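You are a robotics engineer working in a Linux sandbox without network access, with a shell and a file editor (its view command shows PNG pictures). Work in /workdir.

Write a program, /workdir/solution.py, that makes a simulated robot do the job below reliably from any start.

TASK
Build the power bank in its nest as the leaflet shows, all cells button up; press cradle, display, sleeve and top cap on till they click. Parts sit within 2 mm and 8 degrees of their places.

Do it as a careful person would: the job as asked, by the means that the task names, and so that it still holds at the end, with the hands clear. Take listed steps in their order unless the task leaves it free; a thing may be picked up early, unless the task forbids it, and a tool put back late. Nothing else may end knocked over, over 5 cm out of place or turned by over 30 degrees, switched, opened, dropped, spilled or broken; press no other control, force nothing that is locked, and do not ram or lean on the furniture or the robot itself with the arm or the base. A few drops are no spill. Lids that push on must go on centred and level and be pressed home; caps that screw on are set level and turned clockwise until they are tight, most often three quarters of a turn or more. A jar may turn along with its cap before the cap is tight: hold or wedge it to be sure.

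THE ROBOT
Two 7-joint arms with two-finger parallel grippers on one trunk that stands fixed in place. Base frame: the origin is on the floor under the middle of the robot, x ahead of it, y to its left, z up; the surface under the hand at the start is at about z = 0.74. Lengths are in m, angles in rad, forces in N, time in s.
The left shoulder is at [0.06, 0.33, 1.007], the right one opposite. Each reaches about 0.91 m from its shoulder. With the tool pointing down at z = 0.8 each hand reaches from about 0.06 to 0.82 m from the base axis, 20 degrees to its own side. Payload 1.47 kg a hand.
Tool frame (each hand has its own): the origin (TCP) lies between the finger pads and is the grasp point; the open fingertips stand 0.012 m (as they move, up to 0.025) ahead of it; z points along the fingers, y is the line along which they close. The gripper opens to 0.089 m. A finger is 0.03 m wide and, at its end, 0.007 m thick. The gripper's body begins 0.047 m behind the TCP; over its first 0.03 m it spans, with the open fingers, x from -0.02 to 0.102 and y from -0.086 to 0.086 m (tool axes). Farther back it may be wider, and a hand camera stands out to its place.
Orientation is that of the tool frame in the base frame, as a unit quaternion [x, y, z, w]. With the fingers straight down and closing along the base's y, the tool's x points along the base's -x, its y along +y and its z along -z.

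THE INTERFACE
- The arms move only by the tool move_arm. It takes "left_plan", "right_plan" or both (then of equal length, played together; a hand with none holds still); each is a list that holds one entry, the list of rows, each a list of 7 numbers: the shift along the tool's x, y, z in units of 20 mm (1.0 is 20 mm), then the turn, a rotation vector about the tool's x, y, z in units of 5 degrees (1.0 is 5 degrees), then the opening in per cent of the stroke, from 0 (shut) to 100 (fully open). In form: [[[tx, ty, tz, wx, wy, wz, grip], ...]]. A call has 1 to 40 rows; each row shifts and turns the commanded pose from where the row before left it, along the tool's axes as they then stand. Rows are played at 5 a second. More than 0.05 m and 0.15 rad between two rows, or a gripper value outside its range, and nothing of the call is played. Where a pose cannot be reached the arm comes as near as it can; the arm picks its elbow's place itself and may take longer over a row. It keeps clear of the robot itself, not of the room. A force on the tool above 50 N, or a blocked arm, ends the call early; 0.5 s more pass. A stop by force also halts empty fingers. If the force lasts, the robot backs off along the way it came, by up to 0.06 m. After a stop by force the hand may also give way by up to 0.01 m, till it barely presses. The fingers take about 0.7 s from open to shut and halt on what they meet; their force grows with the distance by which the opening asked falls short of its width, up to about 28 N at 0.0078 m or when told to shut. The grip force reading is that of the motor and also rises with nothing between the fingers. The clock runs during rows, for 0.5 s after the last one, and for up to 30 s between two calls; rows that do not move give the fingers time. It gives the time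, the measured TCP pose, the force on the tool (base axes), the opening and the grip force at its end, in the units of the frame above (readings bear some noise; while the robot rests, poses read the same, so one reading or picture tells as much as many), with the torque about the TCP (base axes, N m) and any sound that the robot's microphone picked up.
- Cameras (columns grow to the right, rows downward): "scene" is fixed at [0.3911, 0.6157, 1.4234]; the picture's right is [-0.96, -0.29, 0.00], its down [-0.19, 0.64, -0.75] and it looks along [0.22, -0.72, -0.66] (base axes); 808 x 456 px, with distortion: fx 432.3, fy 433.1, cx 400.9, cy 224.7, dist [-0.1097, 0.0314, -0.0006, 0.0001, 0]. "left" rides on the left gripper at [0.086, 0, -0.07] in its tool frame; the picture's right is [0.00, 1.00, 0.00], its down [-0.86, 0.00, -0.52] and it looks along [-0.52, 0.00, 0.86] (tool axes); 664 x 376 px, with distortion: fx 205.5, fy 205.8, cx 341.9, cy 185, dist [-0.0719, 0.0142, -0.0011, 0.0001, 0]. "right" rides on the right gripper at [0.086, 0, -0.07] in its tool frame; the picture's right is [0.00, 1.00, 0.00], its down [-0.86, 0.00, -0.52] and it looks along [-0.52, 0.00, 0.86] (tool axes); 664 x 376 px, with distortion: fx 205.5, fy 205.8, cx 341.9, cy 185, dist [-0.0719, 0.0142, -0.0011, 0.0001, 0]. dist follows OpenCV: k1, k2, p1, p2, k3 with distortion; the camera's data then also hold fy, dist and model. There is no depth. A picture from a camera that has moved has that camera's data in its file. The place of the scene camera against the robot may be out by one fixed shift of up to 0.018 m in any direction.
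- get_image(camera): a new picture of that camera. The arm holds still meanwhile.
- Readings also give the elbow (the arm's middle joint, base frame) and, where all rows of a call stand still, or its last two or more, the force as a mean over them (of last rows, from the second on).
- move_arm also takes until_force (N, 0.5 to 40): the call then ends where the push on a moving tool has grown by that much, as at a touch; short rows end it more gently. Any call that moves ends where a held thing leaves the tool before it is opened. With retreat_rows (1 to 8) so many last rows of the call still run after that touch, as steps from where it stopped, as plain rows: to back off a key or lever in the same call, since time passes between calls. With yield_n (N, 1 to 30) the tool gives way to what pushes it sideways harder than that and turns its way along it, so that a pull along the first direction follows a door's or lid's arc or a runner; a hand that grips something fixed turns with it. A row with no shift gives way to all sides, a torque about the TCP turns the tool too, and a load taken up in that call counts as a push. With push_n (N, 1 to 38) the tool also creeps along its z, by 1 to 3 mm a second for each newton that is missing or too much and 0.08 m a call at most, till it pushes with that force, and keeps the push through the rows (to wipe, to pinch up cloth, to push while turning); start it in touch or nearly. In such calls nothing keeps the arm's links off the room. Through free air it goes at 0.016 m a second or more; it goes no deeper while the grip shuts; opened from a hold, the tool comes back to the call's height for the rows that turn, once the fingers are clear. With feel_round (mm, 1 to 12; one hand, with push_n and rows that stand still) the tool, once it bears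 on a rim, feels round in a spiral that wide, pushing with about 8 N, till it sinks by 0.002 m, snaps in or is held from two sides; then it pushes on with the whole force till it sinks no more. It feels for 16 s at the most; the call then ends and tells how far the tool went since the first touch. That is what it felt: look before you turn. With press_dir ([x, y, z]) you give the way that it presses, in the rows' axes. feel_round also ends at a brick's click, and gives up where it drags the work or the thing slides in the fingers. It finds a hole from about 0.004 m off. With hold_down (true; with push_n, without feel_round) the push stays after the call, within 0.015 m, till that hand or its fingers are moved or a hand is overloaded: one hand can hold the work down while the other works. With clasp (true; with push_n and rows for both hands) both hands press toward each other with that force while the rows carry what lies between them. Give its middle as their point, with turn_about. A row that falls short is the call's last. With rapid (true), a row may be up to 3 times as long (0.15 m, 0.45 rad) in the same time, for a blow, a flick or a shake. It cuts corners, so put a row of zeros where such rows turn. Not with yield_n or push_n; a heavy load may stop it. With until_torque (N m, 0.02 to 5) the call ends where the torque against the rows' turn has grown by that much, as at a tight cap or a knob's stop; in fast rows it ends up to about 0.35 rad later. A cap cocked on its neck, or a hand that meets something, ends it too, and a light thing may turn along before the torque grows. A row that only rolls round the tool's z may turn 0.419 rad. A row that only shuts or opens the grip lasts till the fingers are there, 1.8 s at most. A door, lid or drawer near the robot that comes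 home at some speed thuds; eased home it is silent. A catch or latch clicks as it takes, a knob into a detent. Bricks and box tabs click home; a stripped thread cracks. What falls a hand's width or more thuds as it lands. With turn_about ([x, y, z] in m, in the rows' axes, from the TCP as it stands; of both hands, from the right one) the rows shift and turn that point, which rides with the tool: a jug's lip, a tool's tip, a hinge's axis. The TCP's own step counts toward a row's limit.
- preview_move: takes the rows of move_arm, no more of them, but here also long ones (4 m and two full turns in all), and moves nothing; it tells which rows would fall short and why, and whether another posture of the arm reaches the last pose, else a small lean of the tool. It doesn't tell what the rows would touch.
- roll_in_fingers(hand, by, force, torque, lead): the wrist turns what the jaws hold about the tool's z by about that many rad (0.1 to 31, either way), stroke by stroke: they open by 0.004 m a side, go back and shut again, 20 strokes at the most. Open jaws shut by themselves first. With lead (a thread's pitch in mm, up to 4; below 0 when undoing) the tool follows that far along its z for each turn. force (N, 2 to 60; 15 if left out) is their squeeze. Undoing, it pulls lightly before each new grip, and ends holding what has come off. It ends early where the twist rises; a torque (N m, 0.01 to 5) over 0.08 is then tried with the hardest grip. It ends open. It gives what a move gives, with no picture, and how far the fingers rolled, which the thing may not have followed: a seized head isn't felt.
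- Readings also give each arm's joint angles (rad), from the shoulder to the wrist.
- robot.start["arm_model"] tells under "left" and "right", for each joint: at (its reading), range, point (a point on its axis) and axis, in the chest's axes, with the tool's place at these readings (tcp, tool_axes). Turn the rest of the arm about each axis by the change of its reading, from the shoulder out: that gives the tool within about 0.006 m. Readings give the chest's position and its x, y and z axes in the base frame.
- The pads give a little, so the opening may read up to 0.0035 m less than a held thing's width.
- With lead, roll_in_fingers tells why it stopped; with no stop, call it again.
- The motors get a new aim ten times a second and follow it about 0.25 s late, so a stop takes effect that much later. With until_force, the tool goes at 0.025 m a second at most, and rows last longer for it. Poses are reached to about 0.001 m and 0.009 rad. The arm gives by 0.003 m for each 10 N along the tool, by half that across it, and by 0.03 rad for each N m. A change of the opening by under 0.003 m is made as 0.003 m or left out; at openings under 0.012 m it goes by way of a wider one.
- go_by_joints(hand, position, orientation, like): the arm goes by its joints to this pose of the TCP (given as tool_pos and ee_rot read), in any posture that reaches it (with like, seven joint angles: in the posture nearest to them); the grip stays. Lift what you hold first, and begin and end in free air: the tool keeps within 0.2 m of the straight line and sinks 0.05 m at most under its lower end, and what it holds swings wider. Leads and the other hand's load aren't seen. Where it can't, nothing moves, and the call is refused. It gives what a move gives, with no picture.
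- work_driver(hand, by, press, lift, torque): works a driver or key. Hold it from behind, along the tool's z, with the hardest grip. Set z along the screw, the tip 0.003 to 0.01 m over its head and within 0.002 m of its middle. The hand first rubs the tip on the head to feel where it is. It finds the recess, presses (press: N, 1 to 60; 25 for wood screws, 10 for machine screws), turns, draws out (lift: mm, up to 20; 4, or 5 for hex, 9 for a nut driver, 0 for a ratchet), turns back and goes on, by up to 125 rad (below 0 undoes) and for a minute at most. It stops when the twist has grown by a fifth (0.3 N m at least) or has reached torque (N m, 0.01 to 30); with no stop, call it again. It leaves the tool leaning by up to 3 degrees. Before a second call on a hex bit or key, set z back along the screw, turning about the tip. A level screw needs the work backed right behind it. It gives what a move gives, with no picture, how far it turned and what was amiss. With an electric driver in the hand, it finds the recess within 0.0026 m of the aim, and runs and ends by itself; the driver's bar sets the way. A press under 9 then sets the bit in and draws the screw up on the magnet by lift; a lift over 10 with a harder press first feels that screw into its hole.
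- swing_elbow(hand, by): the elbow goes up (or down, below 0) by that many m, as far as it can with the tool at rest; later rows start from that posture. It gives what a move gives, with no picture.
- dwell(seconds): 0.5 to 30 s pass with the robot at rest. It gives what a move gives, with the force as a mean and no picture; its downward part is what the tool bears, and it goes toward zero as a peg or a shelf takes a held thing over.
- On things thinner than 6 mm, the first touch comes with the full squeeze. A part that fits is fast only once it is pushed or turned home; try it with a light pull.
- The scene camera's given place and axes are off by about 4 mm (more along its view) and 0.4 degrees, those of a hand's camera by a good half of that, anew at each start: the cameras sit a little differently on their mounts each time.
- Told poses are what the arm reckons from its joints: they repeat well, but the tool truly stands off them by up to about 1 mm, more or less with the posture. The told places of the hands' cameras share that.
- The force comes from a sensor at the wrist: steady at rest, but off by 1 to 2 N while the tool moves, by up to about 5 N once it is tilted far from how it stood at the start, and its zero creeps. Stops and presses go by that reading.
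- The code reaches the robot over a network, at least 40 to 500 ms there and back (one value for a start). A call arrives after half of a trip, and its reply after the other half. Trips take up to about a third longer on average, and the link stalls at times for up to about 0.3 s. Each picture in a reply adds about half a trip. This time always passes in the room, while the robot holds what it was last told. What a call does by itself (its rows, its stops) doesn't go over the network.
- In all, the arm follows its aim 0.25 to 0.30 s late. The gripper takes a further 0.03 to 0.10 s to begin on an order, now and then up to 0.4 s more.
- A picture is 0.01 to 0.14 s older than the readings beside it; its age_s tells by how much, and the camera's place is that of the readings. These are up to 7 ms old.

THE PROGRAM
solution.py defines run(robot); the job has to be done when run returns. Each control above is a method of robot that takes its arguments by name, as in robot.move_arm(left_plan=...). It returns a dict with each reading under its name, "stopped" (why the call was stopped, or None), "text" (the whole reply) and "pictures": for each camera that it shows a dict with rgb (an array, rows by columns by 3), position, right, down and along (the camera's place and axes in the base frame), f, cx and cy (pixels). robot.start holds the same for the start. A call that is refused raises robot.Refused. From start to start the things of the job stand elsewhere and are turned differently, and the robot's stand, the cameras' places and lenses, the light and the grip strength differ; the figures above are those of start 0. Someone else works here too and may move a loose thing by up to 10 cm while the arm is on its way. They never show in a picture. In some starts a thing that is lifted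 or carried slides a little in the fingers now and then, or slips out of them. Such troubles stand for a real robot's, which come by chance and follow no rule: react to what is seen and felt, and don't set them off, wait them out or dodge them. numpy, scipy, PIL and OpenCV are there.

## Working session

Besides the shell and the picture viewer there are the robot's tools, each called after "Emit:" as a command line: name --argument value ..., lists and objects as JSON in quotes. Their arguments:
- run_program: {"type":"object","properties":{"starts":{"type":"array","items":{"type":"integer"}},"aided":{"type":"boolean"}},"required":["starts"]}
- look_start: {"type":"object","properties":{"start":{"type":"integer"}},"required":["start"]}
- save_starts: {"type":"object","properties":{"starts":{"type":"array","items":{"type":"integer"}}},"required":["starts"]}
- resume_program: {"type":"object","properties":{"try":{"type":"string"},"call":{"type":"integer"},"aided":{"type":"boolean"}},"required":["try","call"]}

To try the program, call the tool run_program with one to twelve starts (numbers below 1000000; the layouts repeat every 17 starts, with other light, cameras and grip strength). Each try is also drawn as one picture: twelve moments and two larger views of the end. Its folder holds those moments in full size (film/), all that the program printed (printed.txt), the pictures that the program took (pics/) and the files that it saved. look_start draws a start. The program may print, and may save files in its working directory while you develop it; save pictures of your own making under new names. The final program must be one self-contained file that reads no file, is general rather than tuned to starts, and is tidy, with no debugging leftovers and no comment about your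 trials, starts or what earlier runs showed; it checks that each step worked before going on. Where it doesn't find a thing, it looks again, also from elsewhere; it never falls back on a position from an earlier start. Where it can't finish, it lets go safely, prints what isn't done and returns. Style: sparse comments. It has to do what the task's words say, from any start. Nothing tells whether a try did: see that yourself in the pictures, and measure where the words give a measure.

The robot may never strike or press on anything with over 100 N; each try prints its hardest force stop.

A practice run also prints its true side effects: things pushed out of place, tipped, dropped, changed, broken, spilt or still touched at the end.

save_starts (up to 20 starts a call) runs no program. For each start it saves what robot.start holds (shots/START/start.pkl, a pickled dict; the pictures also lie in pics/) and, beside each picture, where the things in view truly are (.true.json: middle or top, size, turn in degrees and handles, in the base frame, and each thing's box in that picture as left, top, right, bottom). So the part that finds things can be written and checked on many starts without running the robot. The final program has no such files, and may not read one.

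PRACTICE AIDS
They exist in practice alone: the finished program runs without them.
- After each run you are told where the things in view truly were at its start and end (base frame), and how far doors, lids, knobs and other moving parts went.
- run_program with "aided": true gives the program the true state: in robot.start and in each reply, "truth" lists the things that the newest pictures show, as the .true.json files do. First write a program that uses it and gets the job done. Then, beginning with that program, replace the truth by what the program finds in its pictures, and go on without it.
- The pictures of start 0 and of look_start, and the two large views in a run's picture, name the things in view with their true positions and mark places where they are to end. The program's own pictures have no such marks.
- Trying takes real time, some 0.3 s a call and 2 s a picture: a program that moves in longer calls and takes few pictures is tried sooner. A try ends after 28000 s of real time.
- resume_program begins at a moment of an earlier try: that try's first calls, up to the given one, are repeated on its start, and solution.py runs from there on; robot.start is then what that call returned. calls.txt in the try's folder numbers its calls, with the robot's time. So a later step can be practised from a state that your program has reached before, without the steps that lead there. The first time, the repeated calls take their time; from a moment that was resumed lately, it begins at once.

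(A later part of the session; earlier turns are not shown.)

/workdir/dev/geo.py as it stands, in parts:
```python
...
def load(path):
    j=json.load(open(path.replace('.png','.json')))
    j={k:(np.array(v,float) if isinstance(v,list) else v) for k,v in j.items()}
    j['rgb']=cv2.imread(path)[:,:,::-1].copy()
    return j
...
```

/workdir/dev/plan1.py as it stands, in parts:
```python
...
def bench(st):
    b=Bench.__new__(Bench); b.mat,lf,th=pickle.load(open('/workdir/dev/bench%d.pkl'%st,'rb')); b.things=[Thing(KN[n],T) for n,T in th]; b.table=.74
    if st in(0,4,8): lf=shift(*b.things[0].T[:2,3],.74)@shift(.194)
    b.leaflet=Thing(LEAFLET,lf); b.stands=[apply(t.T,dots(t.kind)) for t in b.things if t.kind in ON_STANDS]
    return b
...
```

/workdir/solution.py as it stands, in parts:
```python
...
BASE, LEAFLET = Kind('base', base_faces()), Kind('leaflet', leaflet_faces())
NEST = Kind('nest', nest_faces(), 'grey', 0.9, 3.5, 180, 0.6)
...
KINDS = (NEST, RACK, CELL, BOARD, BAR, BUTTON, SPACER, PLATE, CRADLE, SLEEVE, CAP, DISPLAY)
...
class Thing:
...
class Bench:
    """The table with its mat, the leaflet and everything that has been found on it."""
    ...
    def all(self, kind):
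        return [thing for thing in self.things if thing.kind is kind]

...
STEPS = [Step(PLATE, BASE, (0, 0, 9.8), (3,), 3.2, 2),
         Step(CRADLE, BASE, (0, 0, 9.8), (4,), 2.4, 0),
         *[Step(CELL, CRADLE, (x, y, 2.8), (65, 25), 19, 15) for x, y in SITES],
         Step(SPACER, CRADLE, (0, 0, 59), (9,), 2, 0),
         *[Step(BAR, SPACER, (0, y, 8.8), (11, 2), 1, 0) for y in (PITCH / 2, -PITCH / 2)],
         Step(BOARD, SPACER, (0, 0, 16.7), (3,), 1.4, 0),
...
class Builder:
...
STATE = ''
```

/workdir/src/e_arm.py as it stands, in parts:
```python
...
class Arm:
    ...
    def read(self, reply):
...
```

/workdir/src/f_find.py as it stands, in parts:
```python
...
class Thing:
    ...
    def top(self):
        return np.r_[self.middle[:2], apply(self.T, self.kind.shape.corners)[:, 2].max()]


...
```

```bash
cd /workdir && cat src/g_plan.py; cd dev; for f in rec.py lib.py lg.sh calls.py truth.py show.py obs.py st.py sub.py slips.py; do echo "## $f"; cat $f; done
```

```text
# ---------------------------------------------------------------- choosing grasps

PITCHES = (0, 10, 20, 30, 45, 60, 90, 120, 135, 150, 180)
SIDES, ENDS, ALL_ROUND = np.eye(4), spin('z', 90), [spin('z', yaw) for yaw in range(0, 180, 15)]

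# Where the jaws may close along y (mm): frame, half length, lowest and highest z, width, depth of a good bite, cost.
PINCHES = {
    PLATE: [(SIDES, 39, -0.7, 3, 38.4, 3.7, 0), (ENDS, 19, -0.7, 3, 79, 3.7, 3)],
    CRADLE: [(SIDES, 41, 0, 28, 42.3, 12, 0), (ENDS, 21, 0, 28, 83, 12, 4)],
    CELL: [(frame, 0, 0, 64.2, 18.4, 12, 0) for frame in ALL_ROUND],
    SPACER: [(SIDES, 41, 0, 10.4, 42.3, 8, 0), (ENDS, 20, 0, 10.4, 83, 8, 4)],
    BAR: [(SIDES, 7, 1, 7.6, 2.1, 4.8, 0), (ENDS, 5, -2, 1.2, 78.3, 3.2, 15)],
    BOARD: [(SIDES, 38, -2.5, 1.7, 36.8, 4.2, 0), (shift(-0.026), 7, 4, 11.8, 22.7, 7, 9)],
    DISPLAY: [(SIDES, 12, 0, 9.5, 14, 5.5, 0), (ENDS, 7, 0, 9.5, 24, 5.5, 0.2)],
    BUTTON: [(frame, 0, 0, 10, 8.7, 6, 0) for frame in ALL_ROUND],
    SLEEVE: [(SIDES, 43, 0, 82, 46.8, 20, 0), (shift(z=0.041) @ spin('x', 90), 43, -23, 23, 82, 15, 4)]
            + [(shift(x) @ ENDS, 22, 0, 82, 1.8, 9, 30) for x in (-0.0429, 0.0429)],
    CAP: [(SIDES, 43, 4, 13, 46.8, 7, 0)],
}


@functools.cache
def holds(kind):
    """Ways to hold a kind: tool poses in its frame, jaw widths, and costs that favour a deep, central bite."""
    found = []
    for frame, half, low, high, width, depth, price in PINCHES[kind]:
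        x, z = (a.ravel() for a in np.meshgrid(np.arange(-half, half + 0.1), np.arange(high, low - 0.2, -0.1)))
        wanted = ((np.abs(x) < 14.5) & (z > high - depth)).sum()
        for pitch in {wrap(sign * p) for p in PITCHES for sign in (-1, 1)}:
            turn = downward((0, 0, 0), 0, pitch)
            across, along = x * turn[0, 0] + z * turn[2, 0], x * turn[0, 2] + z * turn[2, 2]
            for middle in high * turn[2, 0] + np.arange(-100, 101, 4):
                under = np.flatnonzero(np.abs(across - middle) < (14.5 if half else 12.5))
                under = under[np.argsort(along[under])]
                for bite in (1, 0.7, 0.45):
                    touched = under[:int(bite * wanted)]
                    if len(touched) == int(bite * wanted):
                        cost = (price + 8 * (1 - bite) ** 2 + (x[touched].mean() / 12) ** 2
                                + ((across[touched].mean() - middle) / 12) ** 2)
                        tool = frame @ turn @ shift(middle * MM, 0, along[touched[-1]] * MM - tip_ahead(width * MM))
                        found += [(tool @ flip, width * MM, cost) for flip in (np.eye(4), np.diag([-1, -1, 1, 1]))]
    return [np.array(column) for column in zip(*found)]


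@functools.cache
def gripper_boxes(opening):
    """Lowest and highest corners of boxes round the gripper, in the tool's frame."""
    y, tip = opening / 2 / MM, tip_ahead(opening) / MM
    jaw = [(16, y, y + 7, -38, 0), (8, y + 7, y + 14.2, -48, -7.8), (16, y + 2, y + 19, -55, -38),
           (16, y + 2, y + 31, -75, -43), (16, 13, y + 42, -80, -52)]
    boxes = [((-x, min(s * y0, s * y1), tip + z0), (x, max(s * y0, s * y1), tip + z1))
             for x, y0, y1, z0, z1 in jaw for s in (-1, 1)]
    boxes += [((-22, -50, -77), (22, 50, -47)), ((-62, -50, -290), (68, 50, -75)), ((68, -22, -110), (118, 22, -58))]
    return np.array(boxes) * MM


def gripper_corners(tool, opening):
    return apply(tool, gripper_boxes(opening)[:, list(itertools.product((0, 1), repeat=3)), range(3)].reshape(-1, 3))


def clearance(tool, opening, points):
    boxes = gripper_boxes(opening)
    points = apply(inv(tool), points)
    points = points[((points > boxes.min((0, 1)) - 0.02) & (points < boxes.max((0, 1)) + 0.02)).all(1)][:, None]
    outside = np.maximum(boxes[:, 0] - points, points - boxes[:, 1]).clip(0)
    return np.sqrt(np.einsum('ijk,ijk->ij', outside, outside).min(initial=0.02 ** 2))


def backed_off(tool, opening, kind, T):
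    """The tool drawn back along its fingers until they are over the thing at T."""
    tips = gripper_corners(tool, opening)[:16, 2].min()
    return tool @ shift(z=(apply(T, kind.shape.corners)[:, 2].max() + 0.007 - tips) / tool[2, 2])


Grasp = collections.namedtuple('Grasp', 'cost arm hold width opening goal')


class Planner:
    """Chooses how to take a thing that lies at T."""

    def __init__(self, bench, arms, thing, T=None):
        self.bench, self.arms, self.thing, self.kind = bench, arms, thing, thing.kind
        self.T, self.ceiling, self.strains = thing.T if T is None else T, bench.ceiling(thing), {}
        self.points = np.concatenate([apply(other.T, dots(other.kind))
                                      for other in bench.things + [bench.leaflet] if other is not thing])

    def crowding(self, T, hold, opening, least):
        """Cost of the gripper's way to the thing at T; infinite if it comes nearer to anything than `least`."""
        tool = T @ hold
        corners, away = gripper_corners(tool, opening), backed_off(tool, opening, self.kind, T)
        floor = (corners[:, 2] - self.bench.ground(corners[:, :2], margin=0.012)).min()
        if floor < 0.4 * MM or not self.bench.has_room_for(away) or clearance(hold, opening, dots(self.kind)) < 1.2 * MM:
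            return np.inf
        points, room = self.points[np.abs(self.points - tool[:3, 3] + 0.08 * tool[:3, 2]).max(1) < 0.22], np.inf
        for stage in (tool, (tool + away) / 2, away, raised(away, 0.025)):
            room = min(room, clearance(stage, opening, points))
            if room < least:
                return np.inf
        return 4 * ramp(room, 6 * least, 0) ** 2 + 2 * ramp(floor, 3 * MM, 0) ** 2

    def strain(self, arm, T, hold):
        """Cost of the arm's posture at a hold, and high enough over it to carry the thing."""
        tool = T @ hold
        key = arm, *np.round(tool[:3] * (20, 20, 20, 100)).flat
        if key not in self.strains:
            rise = self.ceiling - apply(T, self.kind.shape.corners)[:, 2].min()
            across = -arm.side * (tool[1, 3] - 0.1 * tool[1, 2])
            joints = arm.chain.solve(raised(tool, max(rise, 0) + 0.015)) if across < 0.17 else None
            self.strains[key] = np.inf if joints is None or arm.chain.solve(tool) is None else (
                0.5 * (joints[6] / 2) ** 4 + 0.1 * joints[6] ** 2 + 0.3 * joints[4] ** 2 + ramp(across, -0.15, 0.15))
        return self.strains[key]

    def best(self, goals, drop=0.0):
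        """A cheap grasp that brings the thing to one of the goals, which all have the same side up."""
        best, (poses, widths, costs) = Grasp(np.inf, *[None] * 5), holds(self.kind)
        for place, scale in zip([self.T] + goals, (22, 18)):
            lean = np.degrees(np.arccos(np.clip(-poses[:, :3, 2] @ place[2, :3], -1, 1)))
            costs = np.where((lean < 52) & (np.abs(poses[:, :3, 1] @ place[2, :3]) < 0.7),
                             costs + (lean / scale) ** 2, np.inf)
        for tried, i in enumerate(np.argsort(costs)[:1500]):
            if costs[i] + 0.7 + tried / 400 >= best.cost:
                break
            hold, width = poses[i], widths[i]
            if costs[i] + 0.3 + min(self.strain(arm, self.T, hold) for arm in self.arms) >= best.cost:
                continue
            squeeze, opening = min((self.crowding(self.T, hold, opening, 1.5 * MM) + extra, opening) for opening, extra
                                   in ((min(width + 0.011, STROKE), 0), (min(width + 0.005, STROKE), 0.7)))
            for goal in goals if costs[i] + squeeze < best.cost else ():
                strains = [self.strain(arm, self.T, hold) + self.strain(arm, goal, hold) for arm in self.arms]
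                cost = costs[i] + squeeze + min(strains)
                cost += self.crowding(raised(goal, drop), hold, width + 0.004, 0.4 * MM) if cost < best.cost else 0
                if cost < best.cost:
                    best = Grasp(cost, self.arms[np.argmin(strains)], hold, width, opening, goal)
        return best if best.arm else None

    def free_places(self, rest):
        """Poses on bare parts of the mat that are easy to reach, with the given side up."""
        size = np.abs(rest[:3, :3]) @ self.kind.size
        if not self.kind.period and abs(rest[2, 2]) < 0.1:
            size[2] = self.kind.size[0]
        radius = norm(size[:2]) / 2
        spots = np.array(list(itertools.product(*(np.arange(a + radius + 0.005, b - radius, 0.01)
                                                  for a, b in self.bench.mat.T))))
        room = cKDTree(np.concatenate([self.points] + self.bench.stands)[:, :2]).query(spots)[0] - radius
        worth = np.minimum(room, 0.04) - 0.1 * np.linalg.norm(spots - (0.52, self.T[1, 3] / 2), axis=1)
        worth[(room < 0.008) | (spots[:, 0] > 0.69)] = -np.inf
        places = []
        while len(places) < 36 and worth.max() > -np.inf:
            spot = spots[worth.argmax()]
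            worth[np.linalg.norm(spots - spot, axis=1) < 0.06] = -np.inf
            middle = shift(*spot, self.bench.table + MAT + size[2] / 2)
            places += [middle @ spin('z', yaw) @ rest @ pose(-self.kind.shape.middle) for yaw in range(0, 360, 30)]
        return places

    def stand_up(self):
        return self.best(self.free_places(np.eye(4)))

    def lay_down(self):
        """A grasp that lays the thing where it can be stood up from."""
        rests = [spin('x', 90) @ spin('z', yaw) for yaw in range(0, 360, 90 if self.kind.period else 30)]
        for rest in sorted(rests, key=lambda rest: -rest[2, :3] @ self.T[2, :3])[:4] * (self.kind not in ON_STANDS):
            places = self.free_places(rest)
            while places and (grasp := self.best(places)):
                if Planner(self.bench, self.arms, self.thing, grasp.goal).stand_up():
                    return grasp
                places = [T for T in places if norm(rotvec(inv(T) @ grasp.goal)) > 0.8]
        return None
## rec.py
import pickle, numpy as np
class Rec:
    """dev wrapper: logs every call and reply (without pixels)"""
    def __init__(s, robot):
        s._r = robot; s.start = robot.start; s.Refused = robot.Refused; s.n = 0
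        s.f = open('log.pkl', 'wb'); s._log('start', {}, robot.start)
    def _log(s, name, kw, r):
        d = {k: v for k, v in r.items() if k != 'pictures'}
        d['pictures'] = {c: {k: v for k, v in p.items() if k != 'rgb'} for c, p in r.get('pictures', {}).items()}
        pickle.dump((s.n, name, kw, d), s.f); s.f.flush()
    def __getattr__(s, name):
        def f(**kw):
            r = getattr(s._r, name)(**kw); s.n += 1; s._log(name, kw, r); return r
        return f
def read(d):
    out = []
    with open(d + '/log.pkl', 'rb') as f:
        while True:
            try: out.append(pickle.load(f))
            except EOFError: return out
## lib.py
import glob, json, sys, time, pickle, os
os.environ.setdefault('OPENBLAS_NUM_THREADS', '1')
for _f in sorted(glob.glob('/workdir/src/*.py')): exec(compile(open(_f).read(), _f, 'exec'))
def log(*a, quiet=False):
    if not quiet or os.environ.get('V'): print(*a)
np.set_printoptions(precision=3, suppress=True, linewidth=220)
cv2.setNumThreads(1)
from rec import read
def told(p):
    U, _, Vt = np.linalg.svd(np.array([p['right'], p['down'], p['along']]).T)
    return pose(p['position'], U @ Vt)
def rundir(n, s=None): return glob.glob('/workdir/runs/%03d_%s' % (n, '*' if s is None else 'start%d' % s))[0]
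def shots(n, s=None):
    """[(call, hand, data, tool pose, reply)] of a logged run"""
    d = rundir(n, s); L = read(d); fs = [f for f in sorted(glob.glob(d + '/pics/*.png'), key=lambda f: int(os.path.basename(f).split('_')[0]))]
    k = sum(1 for x in L if x[1] == 'get_image'); fs = fs[len(fs) - k:]
    out = []; last = L[0][3]
    for c, name, kw, r in L:
        if 'left_tool_pos' in r: last = r
        if name == 'get_image':
            h = kw['camera']; p = dict(r['pictures'][h]); p['file'] = fs[len(out)]; p['rgb'] = cv2.imread(p['file'])[:, :, ::-1]
            out.append((c, h, p, pose(last[h + '_tool_pos'], Rotation.from_quat(last[h + '_ee_rot']).as_matrix()) if h != 'scene' else None, last))
    return out
def six(T): return np.r_[T[:3, 3] * 1e3, np.degrees(rotvec(T))].round(2)
def overlay(pic, shape, T, size=390, gamma=0.7, margin=6, lines=True):
    w = Window(pic, shape, T, 1.0, margin); z = size / max(w.width, w.height)
    w = Window(pic, shape, T, z, int(margin * z))
    im = (255 * (w.image.clip(0, 255) / 255) ** (gamma / GAMMA)).astype(np.uint8)
    idx, _ = rasterize(apply(w.view @ T, shape.quads), w.focal, w.cx - .5, w.cy - .5, w.width, w.height)
    g = np.r_[shape.group, -1][idx]; e = np.zeros(g.shape, bool); e[:, :-1] |= g[:, 1:] != g[:, :-1]; e[:-1] |= g[1:] != g[:-1]
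    if lines: im[e] = 0.4 * im[e] + 0.6 * np.array([255, 0, 255])
    out = np.zeros((size, size, 3), np.uint8); im = im[:size, :size]; out[:im.shape[0], :im.shape[1]] = im
    return out
def sheet(ims, f='/tmp/a.png', cols=4):
    ims = list(ims)
    while len(ims) % cols: ims.append(ims[0] * 0)
    cv2.imwrite(f, np.vstack([np.hstack(ims[i:i + cols]) for i in range(0, len(ims), cols)])[:, :, ::-1])
def tune(fn, obs, names, iters=6, leeway=(3, 3, 3, 3, 3, 3), fixed={}):
    """fit the dimensions of fn jointly with one pose per picture"""
    import inspect
    P = {k: v.default for k, v in inspect.signature(fn).parameters.items()}; P.update(fixed)
    obs = [[p, T, T] for p, T in obs]
    for it in range(iters):
        sh = Shape(fn(**P)); n = len(sh.shades)
        alts = [[Shape(fn(**{**P, k: P[k] + s * 0.2})) for s in (-1, 1)] for k in names]
        H = np.eye(len(names)) * 3.0; g = np.zeros(len(names)); sc = []
        for o in obs:
            m = fit(sh, o[1], [o[0]], leeway, zooms=(0.5, 1.0) if it == 0 else (1.0,)); o[1] = T = m.T; sc.append(m.score)
            w = Window(o[0], sh, T); r = w.compare(sh, T, False)
            share = w.coverage(w.render(sh, T)[0], n + 2); body = share[..., :n].sum(2) > .5
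            around = (w.valid & ~grow(body, 2)).astype(np.float32)[..., None] + 1e-4
            ground = blur(w.image * around, 2.) / blur(around, 2.); used = w.valid & grow(body, 5); gate = used[..., None].astype(np.float32)
            gain = ((blur(w.image.mean(2), 1.5)[used, None].clip(0) + 1.5) / 255) ** (1 / GAMMA - 1) / GAMMA
            def res(s, T):
                a = blur(w.coverage(w.render(s, T)[0], n + 2), .6); d = (w.image - a[..., :n] @ (255 * (r['colours'] / 255) ** GAMMA) - a[..., n:n + 1] * ground) * gate
                return ((blur(d, .6) - .85 * blur(d, 2.5))[used] * gain).ravel()
            r0 = res(sh, T); wt = 1 / (1 + r0 ** 2 / (9 * np.median(r0 ** 2) + 30))
            J = [(res(b, T) - res(a, T)) / 0.4 for a, b in alts]
            for i in range(6):
                d = np.eye(6)[i] * (0.2e-3 if i < 3 else np.radians(.4))
                J.append((res(sh, T @ twist(d)) - res(sh, T @ twist(-d))) / (0.4 if i < 3 else .8))
            J = np.array(J).T; v = 4 * (wt * r0 ** 2).mean(); A = J.T @ (J * wt[:, None]) / v; b = J.T @ (wt * r0) / v; k = len(names)
            Ai = np.linalg.inv(A[k:, k:] + np.diag(1 / np.maximum(leeway, 1e-4) ** 2))
            H += A[:k, :k] - A[:k, k:] @ Ai @ A[k:, :k]; g += b[:k] - A[:k, k:] @ Ai @ b[k:]
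        d = (-1.3 * np.linalg.solve(H, g)).clip(-.7, .7)
        for k, x in zip(names, d): P[k] = round(float(P[k] + x), 3)
    print(fn.__name__, 'score', np.round(sc, 2), 'last step', np.abs(d).max().round(2), '\n  ', ', '.join('%s=%.2f(%.2f)' % (k, P[k], s) for k, s in zip(names, np.sqrt(np.diag(np.linalg.inv(H))))))
    return Shape(fn(**P)), obs
def zoomed(im, size=390, gm=.6):
    z = size / max(im.shape[:2]); im = (255 * (cv2.resize(np.ascontiguousarray(im).astype(np.uint8), None, fx=z, fy=z, interpolation=cv2.INTER_CUBIC) / 255.) ** gm).astype(np.uint8)[:size, :size]
    o = np.zeros((size, size, 3), np.uint8); o[:im.shape[0], :im.shape[1]] = im; return o
if os.path.exists('/tmp/a.png'): os.remove('/tmp/a.png')
U6 = np.repeat([1e-3, np.pi / 180], 3)
def rawpic(s, mount=CAMERA):
    C = told(s[2]); tool = pose(s[3][:3, 3], C[:3, :3] @ CAMERA[:3, :3].T)
    return Picture(s[2], tool, mount, s[4][s[1] + '_opening'])
def log6(T): return np.r_[T[:3, 3], rotvec(T)]
def fingercal(ss):
    out = []
    for s in ss:
        p = rawpic(s); p.hand = apply(p.tool, Shape(linkage_faces(p.opening)).quads)
        m = fit(Shape(finger_faces(p.opening)), p.tool, [p], (4, 4, 4, .02, .02, .2)); out.append(log6(inv(m.T) @ p.tool))
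    return twist(np.median(out, 0)) @ CAMERA
def survey(st):
    """calibrated survey pictures and all truth items of a recorded start"""
    n = 6 if st < 9 else 7; S = shots(n, st); f = '/tmp/mount%d.pkl' % st
    if not os.path.exists(f): pickle.dump({h: fingercal([s for s in S if s[1] == h][:4:3]) for h in ('left', 'right')}, open(f, 'wb'))
    M = pickle.load(open(f, 'rb')); truth = []
    for c, name, kw, r in read(rundir(n, st)):
        for t in r.get('truth', []):
            if not any(u['name'] == t['name'] and norm(np.subtract(u['centre'], t['centre'])) < 0.008 for u in truth): truth.append(t)
    return [rawpic(s, M[h]) for h in M for s in [s for s in S if s[1] == h][:4]], truth
## lg.sh
#!/bin/bash
cat /workdir/runs/$1*/dev.txt | sed -E 's/^ *([0-9]+) +[0-9]+ /\1 /; s/the force on the tool changed by as much as was asked//; s/; the commanded pose[^[]*//; s/stopped in row//' | tr -s ' ' | cut -c1-${W:-150}
## calls.py
import sys,glob,re; sys.path.insert(0,'/workdir/dev')
from rec import read
import numpy as np
np.set_printoptions(precision=3,suppress=True,linewidth=250)
d=glob.glob('/workdir/runs/'+sys.argv[1])[0]; L=read(d); a,b=int(sys.argv[2]),int(sys.argv[3])
for c,n,kw,r in L[1:]:
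    if a<=c<=b:
        h=kw.get('hand') or kw.get('camera') or ('left' if 'left_plan' in kw else 'right')
        if n=='get_image': print(c,'pic',h); continue
        rows=np.array(kw[h+'_plan'][0]) if n=='move_arm' else None
        snd=[l for l in r['text'].split('\n') if not re.match(r'(t:|left_|right_|chest|(left|right) joints allow)',l)]
        print(c,r['t'],h[0],n[:4],'' if rows is None else '%dx %s g%.1f'%(len(rows),(rows[:,:3].sum(0)*20).round(2),rows[-1,6]*.888),{k:v for k,v in kw.items() if k in('until_force','push_n','feel_round','yield_n')} or '',(np.array(r[h+'_tool_pos'])*1e3).round(1),r[h+'_contact_force'],'w%.1f'%(r[h+'_opening']*1e3),np.degrees(r[h+'_joint angles']).round(1) if len(sys.argv)>4 else '',' | '.join(snd)[:int(__import__('os').environ.get('W',110))])
## truth.py
import sys,glob; sys.path.insert(0,'/workdir/dev')
from rec import read
L=read(glob.glob('/workdir/runs/%03d_start%s'%(int(sys.argv[1]),sys.argv[2]))[0]); last=None
for c,n,kw,r in L:
    if n=='get_image' and int(sys.argv[3])<=c<=int(sys.argv[4]):
        x=[(t['name'].split()[-1],t['centre'],t['yaw'],t['tilt'],t['foot_top_z']) for t in r.get('truth',[]) if any(k in t['name'] for k in sys.argv[5:])]
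        if x!=last: print(c,*x)
        last=x
## show.py
import sys; sys.path.insert(0,'/workdir/dev')
from obs import *
n,s=int(sys.argv[1]),int(sys.argv[2]); calls=list(map(int,sys.argv[3:])); ims=[]
for o in observations(n,s):
    if o['call'] in calls:
        p=pic(o); sh=KN[o['kind']].shape; mg=int(os.environ.get('M',8))
        ims+=[overlay(p,sh,o['T'],lines=False,margin=mg),overlay(p,sh,o['T'],margin=mg)][:int(os.environ.get('K',2))]
sheet(ims)
## obs.py
import sys; sys.path.insert(0,'/workdir/dev')
from lib import *
KN={k.name:k for k in KINDS}
def observations(n,s=None):
    """[(record, picture)] of a logged run"""
    d=rundir(n,s); S={x[0]:x for x in shots(n,s)}; out=[]
    with open(d+'/obs.pkl','rb') as f:
        while True:
            try: o=pickle.load(f)
            except EOFError: break
            if o['call'] in S and o['who']!='calibrate':
                x=S[o['call']]; o['hand']=x[1]; o['shot']=x; out.append(o)
    return out
def pic(o): return rawpic(o['shot'],o['mounts'][o['hand']])
def cover(o): return quads_of([Thing(KN[n],T) for n,T in o['others'] if norm(T[:3,3]-o['T'][:3,3])<0.16])
## st.py
import sys; sys.path.insert(0,'/workdir/dev')
from obs import *
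class A:
    def __init__(s,h): s.hand=h; s.side=1 if h=='left' else -1; s.chain=Chain(pickle.load(open('/workdir/shots/0/start.pkl','rb')),h)
arms=[A('left'),A('right')]
def state(n,s,i):
    d=pickle.load(open(rundir(n,s)+'/state%d.pkl'%i,'rb')); b=Bench.__new__(Bench); vars(b).update(d['bench']); b.things=[]; b.leaflet=Thing(LEAFLET,b.leaflet)
    for x in d['things']:
        t=Thing(KN[x['kind']],x['T']); vars(t).update(dict(x,kind=t.kind)); b.things.append(t)
    return b,[b.things[k] for k in d['stack']]
## sub.py
def sub(f,a,b,n=1):
    f='/workdir/'+f if '/' in f else __import__('glob').glob('/workdir/src/'+f+'_*.py')[0]
    s=open(f).read(); assert a in s,(f,a); open(f,'w').write(s.replace(a,b,n))
def between(f,a,b,new):
    f='/workdir/'+f if '/' in f else __import__('glob').glob('/workdir/src/'+f+'_*.py')[0]
    s=open(f).read(); i=s.index(a); j=s.index(b,i) if b else len(s); open(f,'w').write(s[:i]+new+s[j:])
## slips.py
import sys; sys.path.insert(0,'/workdir/dev')
from obs import *
NM={'contact plate':PLATE,'lithium cell':CELL,'cell spacer':SPACER,'contact bar':BAR,'charging board':BOARD,'power button cap':BUTTON,'cell cradle':CRADLE,'charge display':DISPLAY,'metal sleeve':SLEEVE,'top cap':CAP}
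if __name__=='__main__':
  for s in sys.argv[2:]:
    print('==',s)
    for o in observations(int(sys.argv[1]),int(s)):
        if o['who']!='check_load': continue
        k=KN[o['kind']]; mid=apply(o['T0'],k.shape.middle); L=o['shot'][4]
        c=[t for t in L.get('truth',[]) if NM.get(t['name']) is k and norm(t['centre']-mid)<.03]
        if c:
            t=min(c,key=lambda t:norm(t['centre']-mid)); R=o['shot'][3][:3,:3]; d=R.T@(t['centre']-mid)/MM; f=R.T@(apply(o['T'],k.shape.middle)-mid)/MM
            if norm(d)>1.6 or t['tilt']>1: print(o['call'],k.name,'true',d.round(1),t['tilt'],'fit',f.round(1),tilt_of(o['T']).round(1),round(o['score'],2))
```

```bash
cd /workdir && cat > dev/hdr.py <<'E'


import sys, os, pickle, time, traceback
np.set_printoptions(precision=2, suppress=True, linewidth=250)
cv2.setNumThreads(1)
DEV = {}
class Rec:
    def __init__(s, robot):
        s._r = robot; s.start = robot.start; s.Refused = robot.Refused; s.n = 0; s.t = 0
        s.f = open('log.pkl', 'wb'); s._log('start', {}, robot.start)
    def _log(s, name, kw, r):
        d = {k: v for k, v in r.items() if k != 'pictures'}; s.t = r.get('t', s.t)
        d['pictures'] = {c: {k: v for k, v in p.items() if k != 'rgb'} for c, p in r.get('pictures', {}).items()}
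        pickle.dump((s.n, name, kw, d), s.f); s.f.flush()
        for l in r.get('text', '').split('\n'):
            if 'heard' in l and name != 'start': log('   >>>', l)
    def __getattr__(s, name):
        def f(**kw):
            try: r = getattr(s._r, name)(**kw)
            except s.Refused as e: log('   >>> REFUSED', name, e); raise
            s.n += 1; s._log(name, kw, r); return r
        return f
def log(*a, quiet=False):
    with open('quiet.txt' if quiet else 'dev.txt', 'a') as f: print('%4d %5.0f' % (DEV['r'].n, DEV['r'].t), *a, file=f)
def _save(b):
    ts = b.bench.things; d = lambda t: dict(vars(t), kind=t.kind.name)
    pickle.dump(dict(call=DEV['r'].n, bench={k: v.T if k == 'leaflet' else [d(t) for t in v] if k in ('things', 'decoys') else v for k, v in vars(b.bench).items()}, stack=[ts.index(t) for t in b.stack],
        arms=[dict(mount=a.mount, aim=a.aim, jaws=a.jaws, chain=vars(a.chain)) for a in b.arms], parked=[a in b.parked for a in b.arms]), open('state%d.pkl' % DEV['r'].n, 'wb'))
    log('== STEP', len(b.stack) - 1, STEPS[len(b.stack) - 1].kind.name, 'cpu', round(time.process_time()))
log.save = _save
log.trace = lambda: log(traceback.format_exc())
def restore(b, f):
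    s = pickle.load(open(f, 'rb')); K = {k.name: k for k in (*KINDS, BASE)}
    def thing(d):
        t = Thing(K[d['kind']], d['T']); vars(t).update(dict(d, kind=t.kind)); return t
    b.bench = Bench.__new__(Bench); vars(b.bench).update(s['bench']); b.bench.leaflet = Thing(LEAFLET, b.bench.leaflet)
    b.bench.things, b.bench.decoys = [thing(d) for d in b.bench.things], [thing(d) for d in b.bench.decoys]
    b.stack = [b.bench.things[i] for i in s['stack']]; b.nest, = b.bench.all(NEST)
    for a, d, p in zip(b.arms, s['arms'], s['parked']):
        a.mount, a.aim, a.jaws = d['mount'], d['aim'], d['jaws']; vars(a.chain).update(d['chain'])
        if p: b.parked.add(a)
    DEV['r'].n = s['call']
_observe, _init, _run = Builder.observe, Builder.__init__, run
def observe(self, thing, pictures, *a, **k):
    m = _observe(self, thing, pictures, *a, **k); fr = sys._getframe(1)
    while fr.f_code.co_name.startswith('<'): fr = fr.f_back
    with open('obs.pkl', 'ab') as f: pickle.dump(dict(call=DEV['r'].n, kind=thing.kind.name, T0=thing.T, T=m.T, score=m.score, who=fr.f_code.co_name, mounts={a.hand: a.mount for a in self.arms}, others=[(t.kind.name, t.T) for t in self.bench.things if t is not thing]), f)
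    return m
def init(self, robot):
    _init(self, robot)
    if STATE: restore(self, STATE)
Builder.observe, Builder.__init__ = observe, init
def run(robot):
    if 'arm_model' not in robot.start: robot.start['arm_model'] = pickle.load(open('/workdir/shots/0/start.pkl', 'rb'))['arm_model']
    DEV['r'] = Rec.__new__(Rec); DEV['r'].__init__(robot)
    _run(DEV['r'])
    log('END cpu', round(time.process_time()))
E
cat > dev/mk.sh <<'E'
#!/bin/bash
# mk.sh [state file]
cd /workdir; cat src/*.py dev/hdr.py > solution.py
S=${1:-}; [ -n "$S" ] && S=/workdir/$S
echo "STATE = '$S'" >> solution.py
[ -n "$2" ] && cat $2 >> solution.py
python3 -c "import solution" && rm -rf __pycache__
E
dev/mk.sh; python3 -m pyflakes solution.py 2>&1 | head; python3 --version; grep -n "tool_axes\|'at'" src/e_arm.py | head -3; ls runs; df -h /workdir | tail -1
```

```text
python3.13: No module named pyflakes
Python 3.13.15
14:        self.zero, self.limits = np.array(model['at']), np.array(model['range'])
17:        self.tool = chest @ pose(model['tcp'], np.array(model['tool_axes']).T)
002_start1
003_start2
004_start2
005_start2
006_start0
006_start1
006_start2
006_start3
006_start4
006_start5
006_start6
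006_start7
006_start8
007_start10
007_start11
007_start12
007_start13
007_start14
007_start15
007_start16
007_start9
008_start2
009_start2
010_start2
011_start0
011_start1
011_start5
011_start6
012_start5
013_start5
014_start3
/dev/vda        252G  1.9G   80G   3% /
```

```bash
cd /workdir && cat > dev/flake.py <<'E'
import ast, sys, builtins, symtable
src = open(sys.argv[1]).read(); top = symtable.symtable(src, 'x', 'exec')
defined = {s.get_name() for s in top.get_symbols() if s.is_assigned() or s.is_imported() or s.is_namespace()}
used = set()
def walk(t):
    for s in t.get_symbols():
        if s.is_referenced() and (s.is_global() or t is top): used.add(s.get_name())
        elif t is not top and t.get_type() == 'function' and s.is_local() and not s.is_referenced() and s.get_name() not in ('_', 'self') and not any(s.get_name() in [x.get_name() for x in c.get_symbols() if x.is_free()] for c in t.get_children()): print('unused local', t.get_name(), s.get_name())
    for c in t.get_children(): walk(c)
walk(top)
print('undefined', sorted(used - defined - set(dir(builtins)))); print('unused', sorted(defined - used))
tree = ast.parse(src); attrs = {n.attr for n in ast.walk(tree) if isinstance(n, ast.Attribute) and isinstance(n.ctx, ast.Load)}
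print('unused methods', [f.name for c in tree.body if isinstance(c, ast.ClassDef) for f in c.body if isinstance(f, ast.FunctionDef) and f.name not in attrs and f.name[0] != '_'])
print('unused attrs', {n.attr for n in ast.walk(tree) if isinstance(n, ast.Attribute) and isinstance(n.ctx, ast.Store)} - attrs)
E
cat src/*.py > /tmp/s.py; python3 dev/flake.py /tmp/s.py
```

```text
unused local lid z
unused local lid shade
unused local band z0
unused local band inner
unused local band z1
unused local band shade
unused local circle x
unused local circle y
unused local genexpr .0
unused local moved x
unused local moved y
unused local moved z
unused local rack_faces tube
unused local finger_faces y
unused local finger_faces layers
unused local linkage_faces link
unused local genexpr .0
unused local genexpr .0
unused local genexpr .0
unused local colour shade
unused local genexpr .0
unused local genexpr .0
unused local fit cover
unused local genexpr .0
unused local genexpr .0
unused local genexpr .0
unused local genexpr .0
unused local genexpr .0
unused local genexpr .0
unused local __init__ middle
unused local __init__ side
unused local ceiling carried
unused local all kind
unused local outline_guesses turn
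unused local outline_guesses middle
unused local genexpr .0
unused local genexpr .0
unused local genexpr .0
unused local genexpr .0
unused local guesses poses
unused local genexpr .0
unused local genexpr .0
unused local examine corners
unused local genexpr .0
unused local genexpr .0
unused local genexpr .0
unused local genexpr .0
unused local holds cost
unused local holds tool
unused local genexpr .0
unused local gripper_boxes tip
unused local genexpr .0
unused local genexpr .0
unused local free_places middle
unused local genexpr .0
unused local genexpr .0
unused local genexpr .0
unused local genexpr .0
unused local observe pictures
unused local observe leeway
unused local observe pivot
unused local observe near
unused local genexpr .0
unused local genexpr .0
unused local genexpr .0
unused local genexpr .0
unused local genexpr .0
unused local genexpr .0
unused local genexpr .0
unused local genexpr .0
undefined ['log', 'self']
unused ['run']
unused methods []
unused attrs {'area'}
```

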